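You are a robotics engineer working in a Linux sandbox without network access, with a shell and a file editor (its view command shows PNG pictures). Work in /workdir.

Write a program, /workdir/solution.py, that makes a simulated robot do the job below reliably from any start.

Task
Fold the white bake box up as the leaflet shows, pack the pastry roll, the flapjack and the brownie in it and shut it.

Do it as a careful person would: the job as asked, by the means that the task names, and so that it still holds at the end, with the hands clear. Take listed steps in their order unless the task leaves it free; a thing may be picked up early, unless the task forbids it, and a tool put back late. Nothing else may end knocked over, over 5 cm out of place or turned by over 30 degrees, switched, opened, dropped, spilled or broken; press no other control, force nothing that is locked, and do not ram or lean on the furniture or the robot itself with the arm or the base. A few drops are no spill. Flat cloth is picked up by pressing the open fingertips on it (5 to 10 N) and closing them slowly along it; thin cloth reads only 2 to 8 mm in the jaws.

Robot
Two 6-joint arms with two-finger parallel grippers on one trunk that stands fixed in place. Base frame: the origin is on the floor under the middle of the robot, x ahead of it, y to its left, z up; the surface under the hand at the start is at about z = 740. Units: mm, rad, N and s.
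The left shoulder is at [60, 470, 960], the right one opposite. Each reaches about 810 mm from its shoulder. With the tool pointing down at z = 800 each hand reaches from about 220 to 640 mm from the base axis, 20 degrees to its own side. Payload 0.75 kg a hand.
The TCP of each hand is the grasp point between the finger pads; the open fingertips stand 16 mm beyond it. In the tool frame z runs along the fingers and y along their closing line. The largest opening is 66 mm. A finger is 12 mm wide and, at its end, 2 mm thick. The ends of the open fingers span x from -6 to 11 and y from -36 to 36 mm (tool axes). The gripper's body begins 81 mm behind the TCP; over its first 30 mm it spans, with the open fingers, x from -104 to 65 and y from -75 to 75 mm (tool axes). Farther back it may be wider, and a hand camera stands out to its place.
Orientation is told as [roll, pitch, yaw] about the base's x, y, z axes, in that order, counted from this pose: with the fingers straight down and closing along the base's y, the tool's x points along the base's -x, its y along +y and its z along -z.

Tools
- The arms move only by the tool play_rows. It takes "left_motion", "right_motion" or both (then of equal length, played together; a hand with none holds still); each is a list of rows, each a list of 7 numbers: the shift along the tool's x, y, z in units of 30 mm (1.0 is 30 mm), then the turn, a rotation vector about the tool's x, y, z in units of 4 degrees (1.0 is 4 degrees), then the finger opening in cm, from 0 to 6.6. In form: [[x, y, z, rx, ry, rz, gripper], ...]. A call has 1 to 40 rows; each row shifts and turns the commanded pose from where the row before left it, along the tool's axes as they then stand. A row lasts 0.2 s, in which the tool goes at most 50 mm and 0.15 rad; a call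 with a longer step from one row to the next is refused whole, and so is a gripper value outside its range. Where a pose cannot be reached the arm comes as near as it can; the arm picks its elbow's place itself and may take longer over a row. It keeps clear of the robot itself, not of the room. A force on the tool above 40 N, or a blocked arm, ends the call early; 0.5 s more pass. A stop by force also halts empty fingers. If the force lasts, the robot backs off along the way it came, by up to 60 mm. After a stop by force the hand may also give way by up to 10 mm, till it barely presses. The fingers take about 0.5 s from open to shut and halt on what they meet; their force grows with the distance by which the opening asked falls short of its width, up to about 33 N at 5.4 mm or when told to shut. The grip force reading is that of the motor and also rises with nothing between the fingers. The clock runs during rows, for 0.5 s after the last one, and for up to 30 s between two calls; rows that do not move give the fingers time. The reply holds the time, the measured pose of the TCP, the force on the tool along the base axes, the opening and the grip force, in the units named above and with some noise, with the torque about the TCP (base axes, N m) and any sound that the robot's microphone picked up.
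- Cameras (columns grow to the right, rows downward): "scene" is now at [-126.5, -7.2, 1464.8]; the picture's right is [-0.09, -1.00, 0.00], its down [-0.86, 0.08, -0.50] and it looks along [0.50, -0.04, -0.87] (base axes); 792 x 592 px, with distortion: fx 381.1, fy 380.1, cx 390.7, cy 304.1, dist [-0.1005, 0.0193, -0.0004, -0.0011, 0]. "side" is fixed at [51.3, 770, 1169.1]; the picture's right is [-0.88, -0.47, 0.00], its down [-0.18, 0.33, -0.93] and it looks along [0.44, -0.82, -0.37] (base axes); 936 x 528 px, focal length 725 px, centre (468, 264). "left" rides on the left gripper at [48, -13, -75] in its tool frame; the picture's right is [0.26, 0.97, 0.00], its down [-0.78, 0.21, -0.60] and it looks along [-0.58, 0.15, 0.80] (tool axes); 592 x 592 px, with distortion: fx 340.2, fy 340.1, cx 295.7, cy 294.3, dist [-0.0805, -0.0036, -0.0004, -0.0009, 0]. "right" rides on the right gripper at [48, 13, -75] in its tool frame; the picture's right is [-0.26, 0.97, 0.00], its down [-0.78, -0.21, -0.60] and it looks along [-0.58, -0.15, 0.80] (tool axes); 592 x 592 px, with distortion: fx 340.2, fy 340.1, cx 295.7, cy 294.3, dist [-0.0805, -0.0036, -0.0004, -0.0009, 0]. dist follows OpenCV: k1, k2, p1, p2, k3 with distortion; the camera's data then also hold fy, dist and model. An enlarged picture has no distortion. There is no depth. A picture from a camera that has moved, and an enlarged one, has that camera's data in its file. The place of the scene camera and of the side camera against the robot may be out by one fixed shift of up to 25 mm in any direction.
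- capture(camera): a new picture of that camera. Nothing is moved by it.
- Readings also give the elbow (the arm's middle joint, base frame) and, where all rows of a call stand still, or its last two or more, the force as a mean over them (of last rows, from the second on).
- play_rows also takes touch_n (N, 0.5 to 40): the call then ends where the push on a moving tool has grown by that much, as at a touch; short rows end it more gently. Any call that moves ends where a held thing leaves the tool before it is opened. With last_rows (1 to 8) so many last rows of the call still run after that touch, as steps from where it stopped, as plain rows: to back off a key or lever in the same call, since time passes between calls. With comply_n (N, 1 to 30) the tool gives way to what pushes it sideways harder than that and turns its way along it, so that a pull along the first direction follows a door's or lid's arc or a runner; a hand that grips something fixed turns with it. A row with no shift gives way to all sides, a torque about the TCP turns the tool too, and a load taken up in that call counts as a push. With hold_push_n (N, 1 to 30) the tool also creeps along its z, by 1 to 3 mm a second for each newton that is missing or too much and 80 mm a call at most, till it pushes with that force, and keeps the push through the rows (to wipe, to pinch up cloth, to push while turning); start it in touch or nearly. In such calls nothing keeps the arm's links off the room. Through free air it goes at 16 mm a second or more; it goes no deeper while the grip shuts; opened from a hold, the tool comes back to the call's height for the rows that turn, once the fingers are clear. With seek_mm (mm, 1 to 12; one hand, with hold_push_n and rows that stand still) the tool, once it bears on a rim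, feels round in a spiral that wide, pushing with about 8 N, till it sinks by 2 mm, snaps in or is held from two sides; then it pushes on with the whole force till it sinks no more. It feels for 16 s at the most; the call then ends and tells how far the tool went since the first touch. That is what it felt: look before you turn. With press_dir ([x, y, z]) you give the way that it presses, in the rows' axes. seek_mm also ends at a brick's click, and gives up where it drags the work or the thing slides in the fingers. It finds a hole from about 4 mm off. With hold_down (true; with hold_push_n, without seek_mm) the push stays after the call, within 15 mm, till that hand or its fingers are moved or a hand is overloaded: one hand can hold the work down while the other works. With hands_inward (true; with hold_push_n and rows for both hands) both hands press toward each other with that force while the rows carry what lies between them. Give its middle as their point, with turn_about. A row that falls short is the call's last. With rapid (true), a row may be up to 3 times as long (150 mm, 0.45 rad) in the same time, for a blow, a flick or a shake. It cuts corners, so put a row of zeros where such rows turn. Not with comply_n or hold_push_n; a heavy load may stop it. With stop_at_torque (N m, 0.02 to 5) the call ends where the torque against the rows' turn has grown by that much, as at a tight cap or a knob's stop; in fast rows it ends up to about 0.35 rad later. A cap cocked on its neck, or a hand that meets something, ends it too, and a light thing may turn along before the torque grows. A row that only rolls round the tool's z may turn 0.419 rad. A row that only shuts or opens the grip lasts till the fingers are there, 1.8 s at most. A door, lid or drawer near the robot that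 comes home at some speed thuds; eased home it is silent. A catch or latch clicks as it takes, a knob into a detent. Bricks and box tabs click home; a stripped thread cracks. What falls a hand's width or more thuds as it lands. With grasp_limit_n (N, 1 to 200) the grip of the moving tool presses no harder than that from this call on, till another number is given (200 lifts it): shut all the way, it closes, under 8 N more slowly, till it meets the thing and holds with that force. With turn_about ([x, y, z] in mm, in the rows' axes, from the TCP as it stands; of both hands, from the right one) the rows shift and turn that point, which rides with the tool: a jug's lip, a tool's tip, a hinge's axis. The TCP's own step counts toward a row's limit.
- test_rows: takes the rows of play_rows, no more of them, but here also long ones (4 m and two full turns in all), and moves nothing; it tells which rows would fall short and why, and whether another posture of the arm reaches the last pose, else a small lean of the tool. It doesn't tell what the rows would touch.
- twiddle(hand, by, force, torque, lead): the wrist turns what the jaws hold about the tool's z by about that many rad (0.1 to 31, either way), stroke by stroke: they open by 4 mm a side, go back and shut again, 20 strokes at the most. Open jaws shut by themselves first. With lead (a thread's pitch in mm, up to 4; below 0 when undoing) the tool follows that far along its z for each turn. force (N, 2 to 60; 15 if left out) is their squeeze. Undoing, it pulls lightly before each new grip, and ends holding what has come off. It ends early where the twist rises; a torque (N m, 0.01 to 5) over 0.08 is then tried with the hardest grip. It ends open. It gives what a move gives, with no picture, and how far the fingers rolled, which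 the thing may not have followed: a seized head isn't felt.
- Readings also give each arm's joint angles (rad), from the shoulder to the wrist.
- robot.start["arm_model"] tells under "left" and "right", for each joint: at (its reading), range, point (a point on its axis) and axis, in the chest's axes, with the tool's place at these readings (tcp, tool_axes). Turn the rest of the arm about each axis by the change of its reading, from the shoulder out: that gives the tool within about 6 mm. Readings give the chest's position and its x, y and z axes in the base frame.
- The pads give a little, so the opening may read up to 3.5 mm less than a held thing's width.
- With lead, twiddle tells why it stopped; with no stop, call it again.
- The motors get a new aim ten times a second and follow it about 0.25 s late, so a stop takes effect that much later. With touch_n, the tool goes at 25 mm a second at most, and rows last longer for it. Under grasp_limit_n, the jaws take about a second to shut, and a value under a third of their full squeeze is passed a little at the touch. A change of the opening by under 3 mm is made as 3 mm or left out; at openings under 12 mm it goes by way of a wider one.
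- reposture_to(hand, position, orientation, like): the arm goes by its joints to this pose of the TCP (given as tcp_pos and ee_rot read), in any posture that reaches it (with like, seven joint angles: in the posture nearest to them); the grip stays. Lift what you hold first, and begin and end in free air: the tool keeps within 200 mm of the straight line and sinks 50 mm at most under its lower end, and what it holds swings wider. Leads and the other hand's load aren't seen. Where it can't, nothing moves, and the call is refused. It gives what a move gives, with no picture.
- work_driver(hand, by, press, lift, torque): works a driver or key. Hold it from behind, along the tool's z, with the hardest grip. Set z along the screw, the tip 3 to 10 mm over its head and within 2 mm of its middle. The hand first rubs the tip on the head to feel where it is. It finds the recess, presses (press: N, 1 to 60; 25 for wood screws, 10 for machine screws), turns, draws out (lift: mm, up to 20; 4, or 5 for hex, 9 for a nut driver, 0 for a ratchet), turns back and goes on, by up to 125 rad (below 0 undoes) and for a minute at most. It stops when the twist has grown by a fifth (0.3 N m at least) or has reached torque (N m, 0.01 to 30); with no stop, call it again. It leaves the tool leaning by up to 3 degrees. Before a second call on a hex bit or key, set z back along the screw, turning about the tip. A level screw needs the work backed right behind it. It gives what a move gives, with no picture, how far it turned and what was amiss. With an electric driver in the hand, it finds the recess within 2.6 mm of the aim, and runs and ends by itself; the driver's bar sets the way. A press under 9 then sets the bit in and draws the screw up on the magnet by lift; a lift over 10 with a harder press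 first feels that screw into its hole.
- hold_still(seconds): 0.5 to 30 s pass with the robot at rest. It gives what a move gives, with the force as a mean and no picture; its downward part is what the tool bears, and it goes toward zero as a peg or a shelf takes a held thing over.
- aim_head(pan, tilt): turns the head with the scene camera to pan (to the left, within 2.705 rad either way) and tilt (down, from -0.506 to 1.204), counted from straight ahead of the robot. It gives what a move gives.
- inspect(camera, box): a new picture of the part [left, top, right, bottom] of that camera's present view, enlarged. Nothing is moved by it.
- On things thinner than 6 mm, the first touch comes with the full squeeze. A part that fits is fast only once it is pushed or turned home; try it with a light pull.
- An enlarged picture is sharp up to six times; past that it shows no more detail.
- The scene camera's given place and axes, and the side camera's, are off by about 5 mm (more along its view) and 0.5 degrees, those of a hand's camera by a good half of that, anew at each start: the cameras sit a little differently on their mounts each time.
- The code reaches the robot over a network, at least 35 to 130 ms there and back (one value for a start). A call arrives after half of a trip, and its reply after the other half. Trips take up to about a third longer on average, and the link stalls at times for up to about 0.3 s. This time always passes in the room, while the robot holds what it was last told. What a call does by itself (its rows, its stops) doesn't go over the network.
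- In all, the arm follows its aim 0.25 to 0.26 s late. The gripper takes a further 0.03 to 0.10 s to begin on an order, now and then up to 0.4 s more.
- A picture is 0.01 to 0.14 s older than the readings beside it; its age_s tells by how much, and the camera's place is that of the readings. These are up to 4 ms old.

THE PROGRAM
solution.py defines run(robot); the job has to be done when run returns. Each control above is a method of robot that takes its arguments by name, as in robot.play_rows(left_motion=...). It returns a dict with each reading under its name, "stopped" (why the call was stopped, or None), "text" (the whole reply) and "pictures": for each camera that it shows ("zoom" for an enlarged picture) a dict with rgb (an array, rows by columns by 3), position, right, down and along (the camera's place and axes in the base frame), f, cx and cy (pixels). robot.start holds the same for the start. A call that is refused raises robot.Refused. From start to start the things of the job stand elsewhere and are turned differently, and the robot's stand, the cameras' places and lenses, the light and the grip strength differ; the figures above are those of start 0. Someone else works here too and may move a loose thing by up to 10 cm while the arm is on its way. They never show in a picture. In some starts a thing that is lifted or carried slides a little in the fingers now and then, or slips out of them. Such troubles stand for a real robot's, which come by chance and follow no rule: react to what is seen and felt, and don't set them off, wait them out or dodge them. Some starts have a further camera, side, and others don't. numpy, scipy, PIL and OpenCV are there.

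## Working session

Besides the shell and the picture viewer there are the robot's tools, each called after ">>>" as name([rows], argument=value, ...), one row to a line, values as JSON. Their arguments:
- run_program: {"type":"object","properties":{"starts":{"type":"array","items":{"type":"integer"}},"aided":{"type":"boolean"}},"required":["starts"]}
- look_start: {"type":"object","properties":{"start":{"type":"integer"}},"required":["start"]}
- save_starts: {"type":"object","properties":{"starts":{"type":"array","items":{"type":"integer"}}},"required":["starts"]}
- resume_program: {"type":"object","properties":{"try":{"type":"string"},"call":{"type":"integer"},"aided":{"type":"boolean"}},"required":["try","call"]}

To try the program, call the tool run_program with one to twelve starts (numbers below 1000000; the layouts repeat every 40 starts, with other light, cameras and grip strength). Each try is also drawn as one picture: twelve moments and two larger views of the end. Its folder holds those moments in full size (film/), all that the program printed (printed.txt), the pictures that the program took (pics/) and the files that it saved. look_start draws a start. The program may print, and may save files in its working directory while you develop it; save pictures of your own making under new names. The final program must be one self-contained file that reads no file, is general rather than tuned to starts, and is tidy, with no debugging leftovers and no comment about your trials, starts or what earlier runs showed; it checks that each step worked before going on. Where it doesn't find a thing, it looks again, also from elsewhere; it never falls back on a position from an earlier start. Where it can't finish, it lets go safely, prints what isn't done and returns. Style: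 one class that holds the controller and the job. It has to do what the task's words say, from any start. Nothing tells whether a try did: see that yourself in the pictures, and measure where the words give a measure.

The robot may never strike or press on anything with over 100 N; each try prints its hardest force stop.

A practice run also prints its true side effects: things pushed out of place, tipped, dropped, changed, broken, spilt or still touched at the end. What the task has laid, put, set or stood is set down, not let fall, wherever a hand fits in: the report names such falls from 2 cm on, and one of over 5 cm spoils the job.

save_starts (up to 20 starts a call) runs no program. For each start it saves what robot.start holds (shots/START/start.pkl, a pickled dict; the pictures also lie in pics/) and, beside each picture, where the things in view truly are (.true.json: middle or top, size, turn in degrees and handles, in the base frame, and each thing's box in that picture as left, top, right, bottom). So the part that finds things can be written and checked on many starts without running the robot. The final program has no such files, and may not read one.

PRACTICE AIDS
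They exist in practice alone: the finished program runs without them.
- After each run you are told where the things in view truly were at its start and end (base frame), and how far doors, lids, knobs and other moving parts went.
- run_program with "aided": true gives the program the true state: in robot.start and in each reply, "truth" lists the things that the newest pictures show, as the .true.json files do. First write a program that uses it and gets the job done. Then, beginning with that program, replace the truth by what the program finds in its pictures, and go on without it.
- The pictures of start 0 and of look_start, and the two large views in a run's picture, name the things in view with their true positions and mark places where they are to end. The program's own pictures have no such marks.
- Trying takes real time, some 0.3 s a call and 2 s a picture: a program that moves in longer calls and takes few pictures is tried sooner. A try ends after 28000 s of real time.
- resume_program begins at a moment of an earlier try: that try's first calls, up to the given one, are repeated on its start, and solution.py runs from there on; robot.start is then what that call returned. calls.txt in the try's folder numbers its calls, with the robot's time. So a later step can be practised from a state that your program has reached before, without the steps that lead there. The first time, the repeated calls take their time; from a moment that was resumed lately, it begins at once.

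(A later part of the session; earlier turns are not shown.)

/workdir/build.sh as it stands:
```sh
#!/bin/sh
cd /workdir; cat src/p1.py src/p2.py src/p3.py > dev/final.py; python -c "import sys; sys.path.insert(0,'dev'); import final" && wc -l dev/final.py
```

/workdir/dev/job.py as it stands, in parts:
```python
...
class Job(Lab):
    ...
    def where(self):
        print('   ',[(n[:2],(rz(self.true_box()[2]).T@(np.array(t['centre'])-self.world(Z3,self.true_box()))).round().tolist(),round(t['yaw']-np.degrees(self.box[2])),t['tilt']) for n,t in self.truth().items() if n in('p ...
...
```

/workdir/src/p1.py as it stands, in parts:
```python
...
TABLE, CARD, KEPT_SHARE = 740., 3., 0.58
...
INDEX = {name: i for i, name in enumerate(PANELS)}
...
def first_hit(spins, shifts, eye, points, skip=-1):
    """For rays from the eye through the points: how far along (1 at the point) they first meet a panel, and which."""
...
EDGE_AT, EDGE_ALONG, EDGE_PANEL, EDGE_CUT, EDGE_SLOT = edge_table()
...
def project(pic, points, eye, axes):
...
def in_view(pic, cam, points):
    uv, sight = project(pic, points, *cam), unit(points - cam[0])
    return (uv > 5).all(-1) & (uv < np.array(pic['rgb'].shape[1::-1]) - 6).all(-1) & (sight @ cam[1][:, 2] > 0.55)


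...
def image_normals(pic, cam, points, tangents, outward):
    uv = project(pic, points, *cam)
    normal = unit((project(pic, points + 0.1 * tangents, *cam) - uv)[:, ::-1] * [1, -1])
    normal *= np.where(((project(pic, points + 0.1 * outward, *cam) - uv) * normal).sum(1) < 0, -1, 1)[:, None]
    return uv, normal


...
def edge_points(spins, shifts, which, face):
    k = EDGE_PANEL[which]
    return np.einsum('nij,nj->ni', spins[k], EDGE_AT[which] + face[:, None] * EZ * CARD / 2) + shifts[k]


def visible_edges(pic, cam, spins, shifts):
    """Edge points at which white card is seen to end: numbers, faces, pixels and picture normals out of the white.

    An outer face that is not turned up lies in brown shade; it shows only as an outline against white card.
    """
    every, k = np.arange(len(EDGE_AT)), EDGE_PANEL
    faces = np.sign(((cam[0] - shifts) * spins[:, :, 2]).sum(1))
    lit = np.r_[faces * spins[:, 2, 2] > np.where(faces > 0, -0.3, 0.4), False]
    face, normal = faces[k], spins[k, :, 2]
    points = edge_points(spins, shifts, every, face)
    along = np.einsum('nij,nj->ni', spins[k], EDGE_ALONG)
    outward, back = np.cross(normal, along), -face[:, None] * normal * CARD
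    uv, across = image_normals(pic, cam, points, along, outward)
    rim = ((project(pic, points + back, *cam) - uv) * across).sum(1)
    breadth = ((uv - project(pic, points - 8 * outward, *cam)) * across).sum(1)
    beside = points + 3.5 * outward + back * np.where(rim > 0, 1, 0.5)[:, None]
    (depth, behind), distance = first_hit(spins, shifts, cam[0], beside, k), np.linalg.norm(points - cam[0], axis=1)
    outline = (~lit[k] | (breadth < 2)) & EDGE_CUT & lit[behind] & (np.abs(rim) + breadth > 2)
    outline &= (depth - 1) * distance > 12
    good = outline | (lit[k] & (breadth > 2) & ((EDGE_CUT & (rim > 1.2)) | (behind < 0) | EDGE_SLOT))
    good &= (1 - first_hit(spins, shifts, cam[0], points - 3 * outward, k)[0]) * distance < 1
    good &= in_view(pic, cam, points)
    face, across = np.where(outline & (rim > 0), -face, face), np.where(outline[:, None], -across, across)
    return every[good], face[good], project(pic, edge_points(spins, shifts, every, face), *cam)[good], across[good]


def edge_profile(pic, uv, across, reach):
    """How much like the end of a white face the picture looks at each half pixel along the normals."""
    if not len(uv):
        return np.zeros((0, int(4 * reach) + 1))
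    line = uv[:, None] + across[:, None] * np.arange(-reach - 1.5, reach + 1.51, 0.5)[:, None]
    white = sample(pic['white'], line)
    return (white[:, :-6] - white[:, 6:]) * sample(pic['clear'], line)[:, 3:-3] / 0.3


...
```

View /workdir/v/leaf.png

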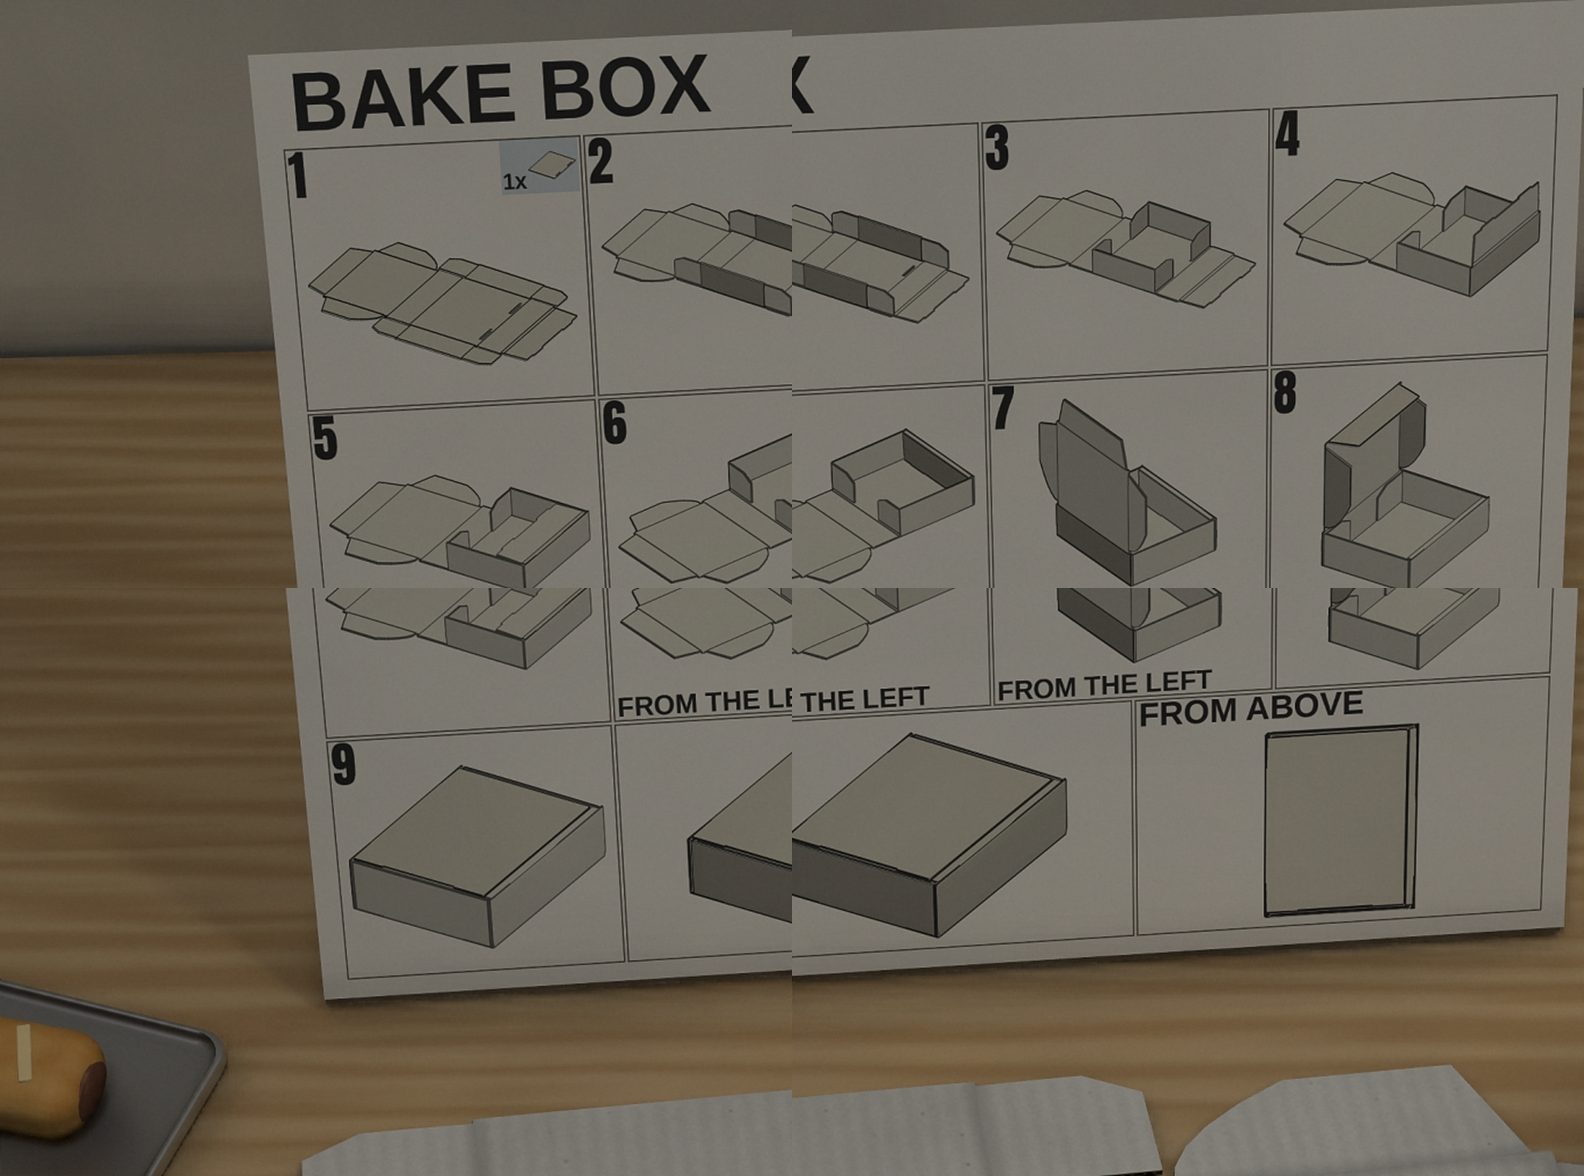

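```bash
cd /workdir && python - <<'E'
s=open('src/p1.py').read()
a=s.index("def visible_edges("); b=s.index("def edge_profile(")
s=s[:a]+'''def visible_edges(pic, cam, spins, shifts):
    """Edge points at which white card is seen to end: numbers, faces, pixels and picture normals out of the white.

    An outer face is brightest when turned up, grey when upright and brown, like the table, when turned down.
    """
    every, k = np.arange(len(EDGE_AT)), EDGE_PANEL
    faces = np.sign(((cam[0] - shifts) * spins[:, :, 2]).sum(1))
    up = faces * spins[:, 2, 2]
    white, bright = up > np.where(faces > 0, -0.3, -0.08), np.r_[up > np.where(faces > 0, -0.3, 0.4), False]
    face, normal = faces[k], spins[k, :, 2]
    points = edge_points(spins, shifts, every, face)
    along = np.einsum('nij,nj->ni', spins[k], EDGE_ALONG)
    outward, back = np.cross(normal, along), -face[:, None] * normal * CARD
    uv, across = image_normals(pic, cam, points, along, outward)
    rim = ((project(pic, points + back, *cam) - uv) * across).sum(1)
    breadth = ((uv - project(pic, points - 8 * outward, *cam)) * across).sum(1)
    beside = points + 3.5 * outward + back * np.where(rim > 0, 1, 0.5)[:, None]
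    (depth, behind), distance = first_hit(spins, shifts, cam[0], beside, k), np.linalg.norm(points - cam[0], axis=1)
    outline = (~bright[k] | (breadth < 2)) & EDGE_CUT & bright[behind] & (np.abs(rim) + breadth > 2)
    outline &= (depth - 1) * distance > 12
    ends = (EDGE_CUT & (rim > 1.2) & (outward[:, 2] > -0.5)) | (behind < 0) | EDGE_SLOT
    good = outline | (white[k] & (breadth > 2) & (ends | ((k == INDEX['lid']) & (up[k] > 0.9) & (face < 0))))
    good &= (1 - first_hit(spins, shifts, cam[0], points - 3 * outward, k)[0]) * distance < 1
    good &= in_view(pic, cam, points)
    face, across = np.where(outline & (rim > 0), -face, face), np.where(outline[:, None], -across, across)
    return every[good], face[good], project(pic, edge_points(spins, shifts, every, face), *cam)[good], across[good]


'''+s[b:]
open('src/p1.py','w').write(s)
E
./build.sh; python dev/t5.py 062 563 692 784 867 905 930; python dev/t5.py 057 300 334 386 512 564; python dev/t5.py 064 1027 1077 1081 1093 -s
```

```text
1599 dev/final.py
062/563 fr to in  .84/.84/.86 err -7.6,1.6,-0.6 fr90(89) to80(54) in99(62) RS89(84) 1.1s
062/692   .82/.82 err -8.0,1.8,0.1 0.2s
062/784 LW r .80/.80/.80 err -7.3,-0.3,-0.2 LW98(97) 1.0s
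062/867  r .77/.77 err -8.8,1.8,-0.0 0.2s
062/905   .69/.69/.69/.69/.69 err -7.5,1.5,-0.1 0.5s
062/930 ba  .81/.88/.78 err -7.5,1.9,0.1 ba33(34) 0.5s
057/300   .99/.99 err -8.3,2.4,-0.4 0.1s
057/334 RFE r 1/1/1 err -10.0,1.6,-0.5 RFE89(89) 0.9s
057/386 LFE r .99/.99/.99 err -9.4,1.9,-0.2 LFE88(89) 0.9s
057/512 fr to  .99/.99/.89 err -8.3,2.4,0.0 fr50(53) to28(60) 0.7s
057/564 fr to in  .81/.78/.99 err -7.4,1.4,-0.3 fr52(55) to37(8) in67(96) 0.9s
064/1027   .80/.80 err -7.5,2.0,0.2 in89(92) 0.1s
064/1077 FAIL ba li fl  .47/.47/.47/.48 err -6.3,-2.9,-0.0 to89(92) ba87(88) li85(82) fl92(85) RW92(95) 0.4s
064/1081  r .75/.72 err -8.2,-1.8,0.1 to89(92) ba87(90) li85(83) 0.2s
064/1093 li  .82/.83/.84 err -8.9,0.9,0.1 to89(92) li94(93) fl86(92) 0.6s
```

View /workdir/v/a.png

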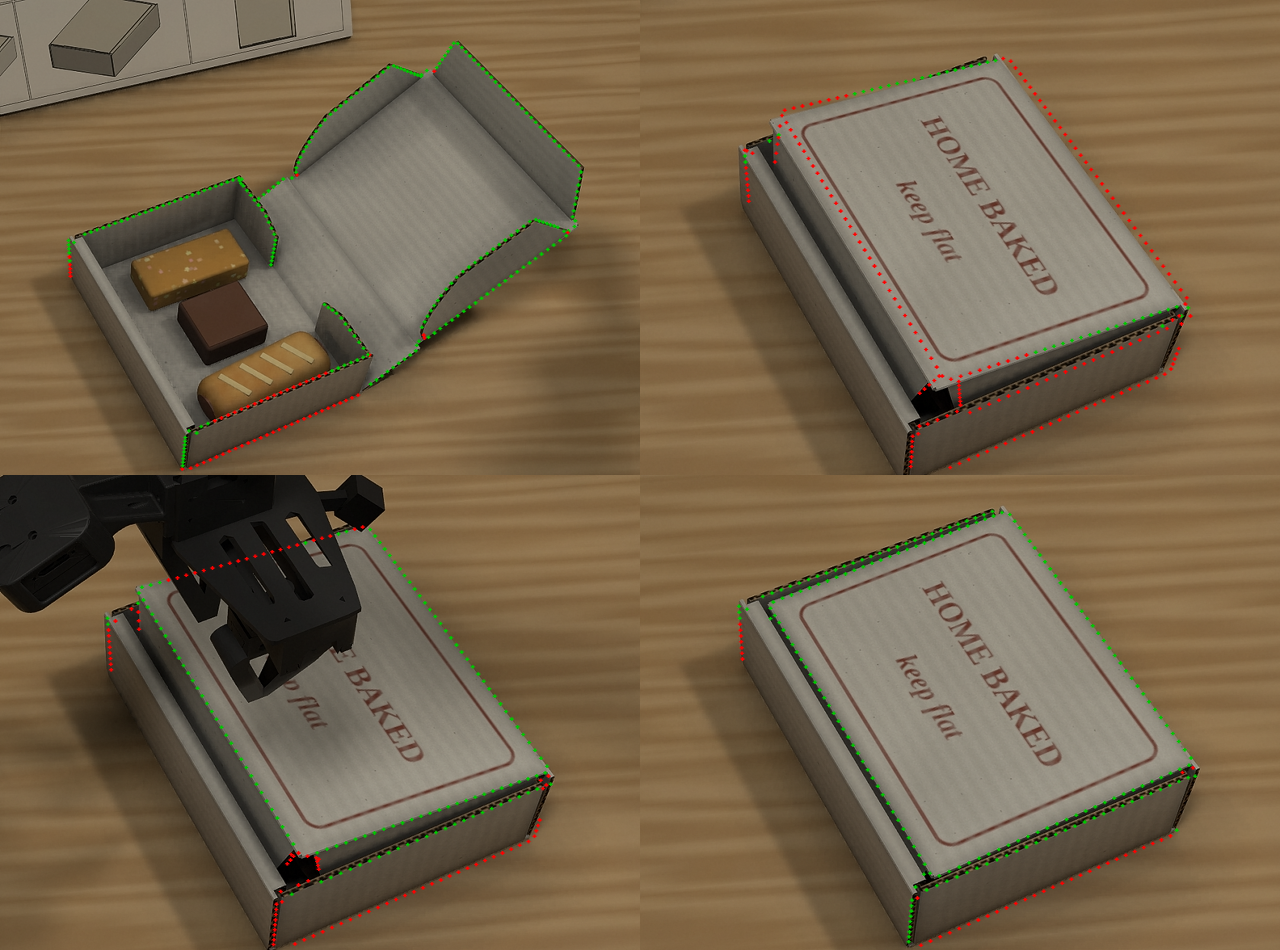

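```bash
cd /workdir && ls && wc -l src/*.py && cat src/p1.py
```

```text
build.sh
dev
geo.py
go.sh
gx.sh
lg
pics
rect.py
runs
shots
solution.py
src
start0
v
  573 src/p1.py
  455 src/p2.py
  571 src/p3.py
 1599 total
"""Folds the bake box as the leaflet shows, packs the three bakes in it and shuts it.

Lengths are in mm, forces in N and the angles of hinges and hands in degrees. The box's own frame has its origin
on the table under the middle of the base, +y towards the front wall and +x towards the left side wall. Card springs
back to about 0.58 of the angle it was held at, so each crease is bent well past the angle it is to keep.
"""
import itertools
import re

import cv2
import numpy as np
from scipy.optimize import least_squares, minimize
from scipy.spatial.transform import Rotation

LEFT, RIGHT = HANDS = ('left', 'right')
SIDE = {LEFT: -1, RIGHT: 1}
SHOULDER = {LEFT: np.array([60., 470, 960]), RIGHT: np.array([60., -470, 960])}
REST = {LEFT: np.array([320., 500, 950]), RIGHT: np.array([300., -560, 950])}
UPPER, CRANK, FORE, HAND = np.hypot(300, 60), np.arctan2(60, 300), 300., 200.
Q_MIN = np.array([-3.05, -1.81, 0.04, -3.05, -1.83, -3.05])
Q_MAX = np.array([3.05, 1.22, 3.10, 3.05, 2.19, 3.05])
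STIFFNESS = np.array([200., 130, 160, 60, 100, 40])
DOWN = np.diag([-1., 1, -1])
FLANGE = np.array([[0, 0, 1.], [0, 1, 0], [-1, 0, 0]])
TIP = np.array([3.8, 0, 16.3])
HAND_CORNERS = np.array([(x, y, -97) for x, y in ((-108, 0), (61, 0), (0, 75), (0, -75))] + [(0, 0, 0), (0, 0, -216)])
EX, EY, EZ = np.eye(3)
ZERO = np.zeros(3)
TABLE, CARD, KEPT_SHARE = 740., 3., 0.58

# Places (x, y, yaw) of the box at which the arms reach what they need, clear of the tray and the leaflet.
FOR_WALLS = (390, -235, 0)
FOR_LOCKING = (378, -122, 0)
FOR_NEAR_WING = (388, -150, 0)
FOR_FAR_WING = (382, -135, -8)
FOR_FLAP = (372, -135, -8)
FOR_PACKING = (360, -135, 20)

# Views for the hands' calibration: fingertips from the middle of the blank, then spin, lean and way of the lean.
VIEWS = {
    RIGHT: [(-60, 20, 190, 0, 0, 0), (-70, 20, 130, 0, 30, -110), (-30, 0, 140, 90, 25, -150),
            (-40, 90, 120, 45, 35, 160), (-20, 60, 150, -60, 30, -150), (-60, 80, 100, 20, 20, -60)],
    LEFT: [(20, 310, 160, -130, 45, 50), (50, 210, 150, -130, 35, 100), (-110, 330, 190, -150, 45, 140),
           (-60, 270, 90, 40, 45, 100), (10, 200, 90, 30, 40, 80), (-110, 140, 130, 20, 45, 150)],
}

# Name: length, width, height, squareness, colour (log red/green and red/blue against the card's), lane in the box.
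BAKES = {
    'pastry roll': (100, 40, 28, 4, (0.24, 0.75), -40),
    'flapjack': (85, 38, 22, 14, (0.28, 0.93), 40),
    'brownie': (52, 48, 24, 14, (0.37, 0.61), 0),
}
WOOD = np.array([0.18, 0.47])


def mirrored(half):
    return half + [(-x, y) for x, y in half[::-1]]


def blank_panels():
    """Name: parent, a point of the hinge, the way from the hinge to the free end, outline; all lying flat."""
    panels = {
        'base': (None, (0, 0), (0, 1), mirrored([(91.5, 74), (91.5, -74)])),
        'front': ('base', (0, 74), (0, 1), mirrored([(92.4, 125.2), (92.4, 74)])),
        'top': ('front', (0, 125.2), (0, 1), mirrored([(88.6, 131.9), (88.6, 125.2)])),
        'inner': ('top', (0, 131.9), (0, 1), mirrored([(85.5, 180), (88.4, 131.9)])),
        'back': ('base', (0, -74), (0, -1), mirrored([(91.4, -74), (91.4, -125)])),
        'lid': ('back', (0, -125), (0, -1), mirrored([(87, -125), (87, -263.2)])),
        'flap': ('lid', (0, -263.2), (0, -1), mirrored([(82, -263.2), (70.5, -305.5)])),
    }
    for s, side in ((1, 'left'), (-1, 'right')):
        for name, parent, at, way, shape in (
                ('side', 'base', (91.5, 0), (1, 0), [(91.5, 72), (142, 72), (142, -72), (91.5, -72)]),
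                ('front ear', side + ' side', (118, 70.7), (0, 1),
                 [(94.6, 70.7), (94.6, 129.5), (130.5, 129.5), (140, 110.5), (140, 70.7)]),
                ('back ear', side + ' side', (118, -70.7), (0, -1),
                 [(140, -70.7), (140, -110.5), (130.5, -129.5), (94.6, -129.5), (94.6, -70.7)]),
                ('wing', 'lid', (86.8, -210), (1, 0),
                 [(86.8, -132), (97, -134), (110, -146), (122, -163), (129.5, -179), (129.5, -239.5), (86.8, -255)])):
            panels[f'{side} {name}'] = (parent, (s * at[0], at[1]), (s * way[0], way[1]),
                                        [(s * x, y) for x, y in shape][::s])
    return panels


PANELS = blank_panels()
HINGES = list(PANELS)[1:]
SIDES = ('right side', 'left side')
INDEX = {name: i for i, name in enumerate(PANELS)}


# ---------------------------------------------------------------- geometry and kinematics

def sin(degrees):
    return np.sin(np.radians(degrees))


def cos(degrees):
    return np.cos(np.radians(degrees))


def bearing(v):
    return np.degrees(np.arctan2(v[1], v[0]))


def wrap(degrees, period=360):
    return (degrees + period / 2) % period - period / 2


def rx(degrees):
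    c, s = cos(degrees), sin(degrees)
    return np.array([[1, 0, 0], [0, c, -s], [0, s, c]])


def ry(degrees):
    c, s = cos(degrees), sin(degrees)
    return np.array([[c, 0, s], [0, 1, 0], [-s, 0, c]])


def rz(degrees):
    c, s = cos(degrees), sin(degrees)
    return np.array([[c, -s, 0], [s, c, 0], [0, 0, 1]])


def rotvec(m):
    return Rotation.from_matrix(m).as_rotvec()


def rotmat(v):
    return Rotation.from_rotvec(v).as_matrix()


def unit(v):
    v = np.asarray(v, float)
    return v / (np.linalg.norm(v, axis=-1, keepdims=True) + 1e-12)


def tilted(spin, lean=0, way=0):
    """Tool axes: fingers down and turned by spin, then the wrist leant over towards the bearing 'way'."""
    return rz(way) @ ry(lean) @ rz(spin - way) @ DOWN


def chain(hand, q):
    """The TCP, the tool's axes, and a point and the axis of each joint."""
    s, base, a = SIDE[hand], SHOULDER[hand], np.degrees(q)
    heading = rz(s * a[0])
    elbow = base + heading @ ry(a[1] + np.degrees(CRANK))[:, 2] * UPPER
    fore = heading @ ry(a[1] + a[2] - 90)
    wrist = elbow + fore[:, 0] * FORE
    rolled = fore @ rx(s * a[3])
    bent = rolled @ ry(a[4])
    tool = bent @ rx(s * a[5]) @ FLANGE
    points = np.array([base, base, elbow, wrist, wrist, wrist])
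    axes = np.array([s * EZ, heading[:, 1], heading[:, 1], s * fore[:, 0], rolled[:, 1], s * bent[:, 0]])
    return wrist + tool[:, 2] * HAND, tool, points, axes


def fk(hand, q):
    return chain(hand, q)[:2]


def ik(hand, p, tool, near=None):
    s = SIDE[hand]
    w = p - tool[:, 2] * HAND - SHOULDER[hand]
    heading, r, d = np.arctan2(w[1], w[0]), np.hypot(w[0], w[1]), np.linalg.norm(w)
    if not 60 < d < UPPER + FORE - 0.3:
        return None
    a = np.arctan2(r, w[2]) - np.arccos((UPPER ** 2 + d * d - FORE ** 2) / (2 * UPPER * d))
    f = np.arctan2(UPPER * np.cos(a) - w[2], r - UPPER * np.sin(a))
    m = (rz(np.degrees(heading)) @ ry(np.degrees(f))).T @ tool @ FLANGE.T
    q = np.array([s * heading, a - CRANK, f - a + CRANK + np.pi / 2, s * np.arctan2(m[1, 0], -m[2, 0]),
                  np.arccos(np.clip(m[0, 0], -1, 1)), s * np.arctan2(m[0, 1], m[0, 2])])
    flipped = q * [1, 1, 1, 1, -1, 1] + [0, 0, 0, np.pi, 0, np.pi]
    if near is None:
        return q if abs(q[3]) < 2.4 else wrap(flipped, 2 * np.pi)
    return min((near + wrap(x - near, 2 * np.pi) for x in (q, flipped)), key=lambda x: np.abs(x - near).sum())


def gravity(hand, q):
    _, tool, points, axes = chain(hand, q)
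    base, elbow, wrist = points[0], points[2], points[3]
    torque = np.zeros(6)
    for mass, centre, last in ((0.8, base + 0.6 * (elbow - base), 2), (0.9, elbow + 0.6 * (wrist - elbow), 3),
                               (0.65, wrist + tool @ [-10, 0, 85], 6)):
        arm = (centre - points[:last]) / 1000
        torque[:last] += 9.81 * mass * (axes[:last, 1] * arm[:, 0] - axes[:last, 0] * arm[:, 1])
    return torque


def frames(state):
    """For a state (x, y, yaw, hinge angles): rotation and shift of each panel's middle plane from the flat blank."""
    spins, shifts = [rz(state[2])], [np.array([state[0], state[1], TABLE + CARD / 2])]
    for name, angle in zip(HINGES, state[3:]):
        parent, at, way, _ = PANELS[name]
        at, k = np.array([*at, 0.]), INDEX[parent]
        fold = rx(angle * way[1]) if way[1] else ry(-angle * way[0])
        spins.append(spins[k] @ fold)
        shifts.append(shifts[k] + spins[k] @ (at - fold @ at))
    return np.array(spins), np.array(shifts)


def panel_corners(state):
    return [np.c_[shape, np.zeros(len(shape))] @ spin.T + shift
            for spin, shift, (*_, shape) in zip(*frames(state), PANELS.values())]


def first_hit(spins, shifts, eye, points, skip=-1):
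    """For rays from the eye through the points: how far along (1 at the point) they first meet a panel, and which."""
    hits = np.full((len(PANELS), len(points)), np.inf)
    for k, (*_, shape) in enumerate(PANELS.values()):
        start, rays = (eye - shifts[k]) @ spins[k], (points - eye) @ spins[k]
        t = -start[2] / (rays[:, 2] + 1e-9)
        hit, inside = start[:2] + t[:, None] * rays[:, :2], (t > 0) & (skip != k)
        for a, b in zip(np.array(shape, float), np.roll(shape, -1, 0)):
            inside &= (hit - a) @ unit([a[1] - b[1], b[0] - a[0]]) < 1
        hits[k, inside] = t[inside]
    return hits.min(0), np.where(np.isinf(hits.min(0)), -1, hits.argmin(0))


def edge_table(step=5):
    """Points along the panels' edges: place, tangent, panel, whether cut rather than creased, whether of a slot."""
    rows = []
    loops = [(name, shape) for name, (*_, shape) in PANELS.items()]
    loops += [('base', [(x - 18, 65.5), (x + 18, 65.5), (x + 18, 70.2), (x - 18, 70.2)]) for x in (-50, 50)]
    for number, (name, shape) in enumerate(loops):
        slot = number >= len(PANELS)
        creases = [] if slot else [p for n, p in PANELS.items() if name in (n, p[0]) and p[0]]
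        for a, b in zip(np.array(shape, float), np.roll(shape, -1, 0)):
            length = np.linalg.norm(b - a)
            for u in np.linspace(3, length - 3, int(length / step)) / length if length > 10 else ():
                p = a + u * (b - a)
                cut = all(abs((p - at) @ np.array(way)) > 1.5 for _, at, way, _ in creases)
                if name == 'inner' and p[1] > 179 and 30 < abs(p[0]) < 70:
                    p = p + [0, 3] if 36 < abs(p[0]) < 64 else None
                if p is not None:
                    rows.append([*p, 0, *((b - a) / length), 0, INDEX[name], cut, slot])
    rows = np.array(rows)
    return rows[:, :3], rows[:, 3:6], rows[:, 6].astype(int), rows[:, 7] > 0, rows[:, 8] > 0


EDGE_AT, EDGE_ALONG, EDGE_PANEL, EDGE_CUT, EDGE_SLOT = edge_table()
FLAT = np.zeros(3 + len(HINGES))
ON_OUTLINE = first_hit(*frames(FLAT), 1e5 * EZ, EDGE_AT + 8 * np.cross(EZ, EDGE_ALONG) + TABLE * EZ)[1] < 0


# ---------------------------------------------------------------- vision

def project(pic, points, eye, axes):
    d = (points - eye) @ axes
    z = np.maximum(d[..., 2], 1.)
    x, y = d[..., 0] / z, d[..., 1] / z
    if 'dist' in pic:
        k1, k2, p1, p2, k3 = pic['dist']
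        r = np.minimum(x * x + y * y, 2.5)
        s = 1 + k1 * r + k2 * r * r + k3 * r ** 3
        x, y = x * s + 2 * p1 * x * y + p2 * (r + 2 * x * x), y * s + p1 * (r + 2 * y * y) + 2 * p2 * x * y
    return np.stack([pic['cx'] + pic['f'] * x, pic['cy'] + pic.get('fy', pic['f']) * y], -1)


def in_view(pic, cam, points):
    uv, sight = project(pic, points, *cam), unit(points - cam[0])
    return (uv > 5).all(-1) & (uv < np.array(pic['rgb'].shape[1::-1]) - 6).all(-1) & (sight @ cam[1][:, 2] > 0.55)


def told_pose(pic):
    return np.array(pic['position'], float), np.stack([pic['right'], pic['down'], pic['along']], 1).astype(float)


def mount(hand, error=np.zeros(6)):
    """Place and axes of a hand's camera in the tool's frame."""
    s = SIDE[hand]
    axes = np.array([[-0.2568 * s, -0.7752, -0.5772], [0.9665, -0.206 * s, -0.1534 * s], [0, -0.5973, 0.802]])
    return np.array([47.85, 12.3 * s, -74.6]) + error[:3], rotmat(error[3:]) @ rotmat(rotvec(axes))


def prepare(pic):
    """Adds to a picture how white each pixel is, and where no dark body (an arm, a finger) hides the view."""
    rgb = pic['smooth'] = cv2.GaussianBlur(pic['rgb'].astype(np.float32), (0, 0), 0.7)
    level = np.percentile(rgb[..., 2], 98)
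    dark = cv2.morphologyEx((rgb[..., 0] < 0.36 * level).astype(np.uint8), cv2.MORPH_OPEN, np.ones((9, 9)))
    pic['white'] = (rgb[..., 2] - 0.6 * rgb[..., 0]) / level
    pic['clear'] = 1 - cv2.dilate(dark, np.ones((9, 9))).astype(np.float32)
    return pic


def sample(image, uv):
    grid = uv.astype(np.float32).reshape(-1, *uv.shape[-2:])
    found = cv2.remap(image, grid[..., 0], grid[..., 1], cv2.INTER_LINEAR, borderMode=cv2.BORDER_REPLICATE)
    return found.reshape(uv.shape[:-1] + image.shape[2:])


def tints(rgb):
    return np.log((rgb[..., :1] + 3) / (rgb[..., 1:] + 3))


def image_normals(pic, cam, points, tangents, outward):
    uv = project(pic, points, *cam)
    normal = unit((project(pic, points + 0.1 * tangents, *cam) - uv)[:, ::-1] * [1, -1])
    normal *= np.where(((project(pic, points + 0.1 * outward, *cam) - uv) * normal).sum(1) < 0, -1, 1)[:, None]
    return uv, normal


def peak(score, steps):
    rows = np.arange(len(score))
    k = np.clip(score.argmax(1), 1, score.shape[1] - 2)
    a, b, c = score[rows, k - 1], score[rows, k], score[rows, k + 1]
    shift = np.clip(0.5 * (a - c) / np.minimum(a - 2 * b + c, -1e-6), -0.5, 0.5)
    return steps[k] + shift * (steps[1] - steps[0]), b


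def placed(points, box):
    return np.asarray(points, float) @ rz(box[2]).T + [box[0], box[1], TABLE]


def match_outline(pic, cam, state):
    """Edge points of the panels lying flat that agree with one camera pose near the given one, or None."""
    flat = ON_OUTLINE & (frames(state)[0][EDGE_PANEL, 2, 2] > cos(3))
    points, along = EDGE_AT[flat] + CARD * EZ, EDGE_ALONG[flat] @ rz(state[2]).T
    places = placed(points, state)
    for reach in (40, 25, 12, 6, 3):
        uv, normal = image_normals(pic, cam, places, along, np.cross(EZ, along))
        steps = np.arange(-reach - 6, reach + 6.01, 0.5)
        rgb = sample(pic['smooth'], uv[:, None] + normal[:, None] * steps[:, None])
        blue, tint = rgb[..., 2], (rgb[..., 0] - rgb[..., 2]) / (rgb[..., 0] + rgb[..., 2] + 10)
        shift, strength = peak((blue[:, 10:-14] - blue[:, 14:-10]) * (tint[:, 24:] - tint[:, 6:-18] > 0.1),
                               steps[12:-12])
        found, good = uv + normal * shift[:, None], (strength > 8) & in_view(pic, cam, places)
        if good.sum() < 25:
            return None
        centre = places[good].mean(0)

        def moved(x):
            spin = rotmat(x[3:] / 200)
            return centre + spin @ (cam[0] - centre) + x[:3], spin @ cam[1]

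        fit = least_squares(lambda x: np.r_[((project(pic, places, *moved(x)) - found) * normal).sum(1) * good,
                                            x * 0.01 * reach], np.zeros(6), loss='cauchy', f_scale=reach / 6)
        cam = moved(fit.x)
    agree = good & (np.abs(fit.fun[:-6]) < 0.8)
    if agree.sum() < max(40, 0.7 * good.sum()):
        return None
    card, wood = (np.median(tints(sample(pic['smooth'], (found + normal * d)[agree])), 0) for d in (-7, 14))
    return dict(pic=pic, points=points[agree], found=found[agree], normal=normal[agree], tints=(card, wood))


def match_fingers(hand, pics):
    """Edge points of the open fingers in the pictures of their hand's camera."""
    rows = []
    for s in (1, -1):
        y = s * pics[0]['opening'] / 2
        for a, b, outward, count in (([-1.07, y, 16.36], [8.61, y, 16.36], EZ, 6),
                                     ([-1.07, y, 16.36], [-15.07, y + s * 3.76, -23.64], -EX, 12),
                                     ([8.61, y + s * 2.66, 16.36], [13.81, y + s * 12.88, -8.64], [0, s, 0.4], 10)):
            along = unit(np.subtract(b, a))
            rows += [(p, along, outward) for p in np.linspace(a + 1.5 * along, b - 1.5 * along, count)]
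    points, tangents, outward = np.array(rows, float).transpose(1, 0, 2)
    grey = np.max([p['smooth'].mean(2) for p in pics], 0)
    grey = np.minimum(grey, 2 * np.percentile(grey, 10) + 60)
    pic, (eye, axes), error = pics[0], mount(hand), np.zeros(3)
    for reach in (30, 18, 8, 4, 3):
        uv, normal = image_normals(pic, (eye + error, axes), points, tangents, outward)
        steps = np.arange(-reach - 1, reach + 1.01, 0.25)
        line = sample(grey, uv[:, None] + normal[:, None] * steps[:, None])
        shift, strength = peak(line[:, 8:] - line[:, :-8], steps[4:-4])
        found, good = uv + normal * shift[:, None], strength > 12
        fit = least_squares(lambda x: np.r_[((project(pic, points, eye + x, axes) - found) * normal).sum(1) * good,
                                            x * 0.03 * reach], error, loss='cauchy', f_scale=reach / 6)
        error = fit.x
    good &= np.abs(fit.fun[:-3]) < 1.2
    return dict(pic=pic, points=points[good], found=found[good], normal=normal[good])


def edge_points(spins, shifts, which, face):
    k = EDGE_PANEL[which]
    return np.einsum('nij,nj->ni', spins[k], EDGE_AT[which] + face[:, None] * EZ * CARD / 2) + shifts[k]


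def visible_edges(pic, cam, spins, shifts):
    """Edge points at which white card is seen to end: numbers, faces, pixels and picture normals out of the white.

    An outer face is brightest when turned up, grey when upright and brown, like the table, when turned down.
    """
    every, k = np.arange(len(EDGE_AT)), EDGE_PANEL
    faces = np.sign(((cam[0] - shifts) * spins[:, :, 2]).sum(1))
    up = faces * spins[:, 2, 2]
    white, bright = up > np.where(faces > 0, -0.3, -0.08), np.r_[up > np.where(faces > 0, -0.3, 0.4), False]
    face, normal = faces[k], spins[k, :, 2]
    points = edge_points(spins, shifts, every, face)
    along = np.einsum('nij,nj->ni', spins[k], EDGE_ALONG)
    outward, back = np.cross(normal, along), -face[:, None] * normal * CARD
    uv, across = image_normals(pic, cam, points, along, outward)
    rim = ((project(pic, points + back, *cam) - uv) * across).sum(1)
    breadth = ((uv - project(pic, points - 8 * outward, *cam)) * across).sum(1)
    beside = points + 3.5 * outward + back * np.where(rim > 0, 1, 0.5)[:, None]
    (depth, behind), distance = first_hit(spins, shifts, cam[0], beside, k), np.linalg.norm(points - cam[0], axis=1)
    outline = (~bright[k] | (breadth < 2)) & EDGE_CUT & bright[behind] & (np.abs(rim) + breadth > 2)
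    outline &= (depth - 1) * distance > 12
    ends = (EDGE_CUT & (rim > 1.2) & (outward[:, 2] > -0.5)) | (behind < 0) | EDGE_SLOT
    good = outline | (white[k] & (breadth > 2) & (ends | ((k == INDEX['lid']) & (up[k] > 0.9) & (face < 0))))
    good &= (1 - first_hit(spins, shifts, cam[0], points - 3 * outward, k)[0]) * distance < 1
    good &= in_view(pic, cam, points)
    face, across = np.where(outline & (rim > 0), -face, face), np.where(outline[:, None], -across, across)
    return every[good], face[good], project(pic, edge_points(spins, shifts, every, face), *cam)[good], across[good]


def edge_profile(pic, uv, across, reach):
    """How much like the end of a white face the picture looks at each half pixel along the normals."""
    if not len(uv):
        return np.zeros((0, int(4 * reach) + 1))
    line = uv[:, None] + across[:, None] * np.arange(-reach - 1.5, reach + 1.51, 0.5)[:, None]
    white = sample(pic['white'], line)
    return (white[:, :-6] - white[:, 6:]) * sample(pic['clear'], line)[:, 3:-3] / 0.3


def edge_marks(view, state, panels=PANELS):
    """For each edge point of these panels that should show in a view, how clearly it does (0 to 1)."""
    which, _, uv, across = visible_edges(*view, *frames(state))
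    keep = np.isin(EDGE_PANEL[which], [INDEX[name] for name in panels])
    if keep.any():
        keep &= sample(view[0]['clear'], uv) > 0.5
    return np.clip(edge_profile(view[0], uv[keep], across[keep], 2.5).max(1) / 0.5, 0, 1)


def fit_box(views, state, spread):
    """Fits a state of the box, known to within the spread, to views (picture, camera pose)."""
    free = np.flatnonzero(spread > 0)
    slack = [[1.5, 1.5, 1, 0.004, 0.004, 0.004 * (len(views) > 1)]] + [[0, 0, 1, 0.006, 0.006, 0]] * (len(views) - 1)
    scale = np.r_[spread[free], np.ravel(slack)]
    y, cover = np.zeros(len(scale)), np.eye(len(scale))

    def unpack(y):
        now, cams = state.copy(), []
        now[free] += (y * scale)[:len(free)]
        for (_, (eye, axes)), nudge in zip(views, (y * scale)[len(free):].reshape(-1, 6)):
            spot, spin = eye + axes[:, 2] * (TABLE - eye[2]) / min(axes[2, 2], -0.5), rotmat(nudge[3:])
            cams.append((spot + spin @ (eye - spot) + nudge[:3], spin @ axes))
        return now, frames(now), cams

    def offsets(y, seen):
        _, panels, cams = unpack(y)
        return np.concatenate([((project(pic, edge_points(*panels, which, face), *cam) - uv) * across).sum(1)
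                               for (pic, _), cam, (which, face, uv, across) in zip(views, cams, seen)])

    for _ in range(7):
        _, panels, cams = unpack(y)
        seen = [visible_edges(pic, cam, *panels) for (pic, _), cam in zip(views, cams)]
        if sum(len(s[0]) for s in seen) < 10:
            break
        slope = np.stack([offsets(y + 1e-3 * e, seen) for e in np.eye(len(y))], 1) / 1e-3
        doubt = np.sqrt(np.einsum('ni,ij,nj->n', slope, cover, slope) + 1.5)
        reach = int(min(2.5 * doubt.max(), 70)) + 2
        steps = np.arange(-reach, reach + 0.01, 0.5)
        score = np.vstack([edge_profile(pic, uv, across, reach) for (pic, _), (*_, uv, across) in zip(views, seen)])
        crest = (score >= np.roll(score, 1, 1)) & (score >= np.roll(score, -1, 1))
        best = (np.clip(score, 0, 0.6) * crest * np.exp(-0.25 * (steps / doubt[:, None]) ** 2)).argmax(1)
        found, strength = peak(np.where(np.abs(np.arange(len(steps)) - best[:, None]) < 2, score, -1), steps)
        trust = np.clip(strength / 0.3 - 0.5, 0, 1) * (np.abs(found) < 2.5 * doubt + 1)
        move = np.zeros(len(y))
        for width in (1, 0.5, 0.25, 0.25):
            noise = np.hypot(width * doubt, 0.8)
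            weight = trust / (1 + ((found - slope @ move) / noise) ** 2) ** 2 / (noise ** 2 * 6)
            known = slope.T @ (slope * weight[:, None]) + np.eye(len(y))
            move = np.linalg.solve(known, slope.T @ (weight * found) - y)
        y, cover = y + move, np.linalg.inv(known) + cover * 0.3
    now, _, cams = unpack(y)
    return now, [(pic, cam) for (pic, _), cam in zip(views, cams)]


def table_grid(cell, z):
    xs, ys = np.arange(100, 850, cell), np.arange(-800, 600, cell)
    return np.stack([*np.meshgrid(xs, ys, indexing='ij'), np.full((len(xs), len(ys)), z)], -1)


def stamp(polygons, cell, half):
    """A picture, on the table's grid, of polygons given about its middle."""
    image = np.zeros((2 * half + 1, 2 * half + 1), np.uint8)
    for polygon in polygons:
        cv2.fillPoly(image, [np.round((polygon[:, 1::-1] / cell + half) * 8).astype(np.int32)], 1, shift=3)
    return image


def search_box(view, state, yaws, cell=4.):
    """Coarse search for the box's outline against the table: likely places (x, y, yaw), best first."""
    pic, (eye, _) = view
    grid, half, found = table_grid(cell, TABLE), int(360 / cell), []
    uv = project(pic, grid, *view[1])
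    known, tint = in_view(*view, grid) & (sample(pic['clear'], uv) > 0.5), tints(sample(pic['smooth'], uv))[..., 1]
    near = known & (np.abs(grid[..., 0] - 420) < 200) & (np.abs(grid[..., 1] + 200) < 450)
    if near.sum() < 500:
        return []
    card, wood = np.percentile(tint[near], [8, 70])
    evidence = np.clip((card + wood - 2 * tint) / (wood - card + 1e-6) * 2, -1, 1) * known
    evidence = np.pad(evidence.astype(np.float32), half)
    for yaw in yaws:
        rays = [corners - eye for corners in panel_corners(np.r_[state[:2], yaw, state[3:]])]
        shape = stamp([(eye + r * (TABLE - eye[2]) / r[:, 2:])[:, :2] - state[:2] for r in rays], cell, half)
        ring = np.ones((9, 9))
        pattern = 2.3 * shape - cv2.dilate(shape, ring) - cv2.erode(shape, ring)
        match = cv2.matchTemplate(evidence, pattern.astype(np.float32), cv2.TM_CCORR)
        best = np.unravel_index(match.argmax(), match.shape)
        found.append((match[best], (*grid[best][:2], yaw)))
    return [place for _, place in sorted(found, reverse=True)]


def bake_shape(name):
    *size, power = BAKES[name][:4]
    ways = np.array([(cos(b) * cos(a), cos(b) * sin(a), sin(b))
                     for a in range(0, 360, 15) for b in (-60, -35, -15, 0, 15, 35, 60)])
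    return (ways / (np.abs(ways) ** power).sum(1, keepdims=True) ** (1 / power) + EZ) * size / 2 + 3.5 * EZ


def likeness(pic, name, uv):
    """From 1 where a picture has this bake's colour to -1 where it has another; 0 where an arm is in the way."""
    tint = sample(pic['tints'], uv)
    own, wood = (np.linalg.norm((tint - colour) * [3, 1], axis=-1) for colour in (BAKES[name][4], WOOD))
    return np.clip((np.minimum(wood, 0.36) - own) / 0.1, -1, 1) * sample(pic['unhidden'], uv)


def fit_bake(view, name, start, spread):
    """Fits a bake's outline to the patch of its colour: its place (x, y, yaw), a mark of up to 3 and its tint."""
    (pic, cam), shape = view, bake_shape(name)
    scale = pic['f'] / np.linalg.norm(placed(15 * EZ, start) - cam[0])

    def outline(place):
        hull = cv2.convexHull(project(pic, placed(shape, place), *cam).astype(np.float32))[:, 0]
        hull = np.vstack([hull, hull[:1]])
        run = np.r_[0, np.cumsum(np.linalg.norm(np.diff(hull, axis=0), axis=1))]
        rim = np.stack([np.interp(np.linspace(0, run[-1], 72, endpoint=False), run, c) for c in hull.T], 1)
        outward = unit(np.roll(rim, -1, 0) - np.roll(rim, 1, 0))[:, ::-1] * [scale, -scale]
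        inside = [rim.mean(0) + share * (rim - rim.mean(0)) for share in (0.25, 0.55)]
        return np.array(inside + [rim + d * outward for d in (-4, -1.5, 1.5, 4)])

    def mark(place):
        lines = outline(place)
        seen = (lines > 0).all(-1) & (lines < pic['rgb'].shape[1::-1]).all(-1)
        return (likeness(pic, name, lines) * seen).mean(1) @ [0.5, 0.5, 0.5, 0.5, -0.5, -0.5]

    spread = np.array([spread, spread, 1.5 * spread])
    fit = minimize(lambda x: 0.02 * x @ x - mark(start + x * spread), np.zeros(3), method='Nelder-Mead',
                   options=dict(initial_simplex=np.vstack([ZERO, np.eye(3)]) - 0.25, xatol=0.03, fatol=0.003))
    place = start + fit.x * spread
    return place, mark(place), np.median(sample(pic['tints'], outline(place)[:2]).reshape(-1, 2), 0)


def search_bakes(view, cell=3.):
    """The places (x, y, yaw) of the bakes that show in a view, by name."""
    pic, cam = view
    grid, half, options = table_grid(cell, TABLE + 17), int(75 / cell), []
    for name, (length, width, _, _, colour, _) in BAKES.items():
        alike = np.pad(likeness(pic, name, project(pic, grid, *cam)) * in_view(*view, grid), half).astype(np.float32)
        corners = np.array([(1, 1, 0), (1, -1, 0), (-1, -1, 0), (-1, 1, 0)]) * [length + 4, width + 4, 0] / 2
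        yaws, matches = np.arange(0, 180, 10), []
        for yaw in yaws:
            shape = stamp([corners @ rz(yaw).T], cell, half)
            pattern = 1.6 * shape - 0.6 * cv2.dilate(shape, np.ones((7, 7)))
            matches.append(cv2.matchTemplate(alike, pattern.astype(np.float32), cv2.TM_CCORR))
        best, fits = np.max(matches, 0), [(None, 0.)]
        for _ in range(4):
            at = np.unravel_index(best.argmax(), best.shape)
            best[np.linalg.norm(grid - grid[at], axis=-1) < 35] = -np.inf
            place, mark, tint = fit_bake(view, name, np.r_[grid[at][:2], yaws[np.argmax([m[at] for m in matches])]], 8)
            if mark > 1.3:
                fits.append((place, mark - min(np.linalg.norm((tint - colour) * [6, 2]), 1.5) - 0.7))
        options.append(fits)

    def merit(choice):
        spots = [place[:2] for place, _ in choice if place is not None]
        apart = all(np.linalg.norm(a - b) > 30 for a, b in itertools.combinations(spots, 2))
        return sum(mark for _, mark in choice) if apart else -1

    choice = max(itertools.product(*options), key=merit)
    return {name: place for name, (place, _) in zip(BAKES, choice) if place is not None}
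```

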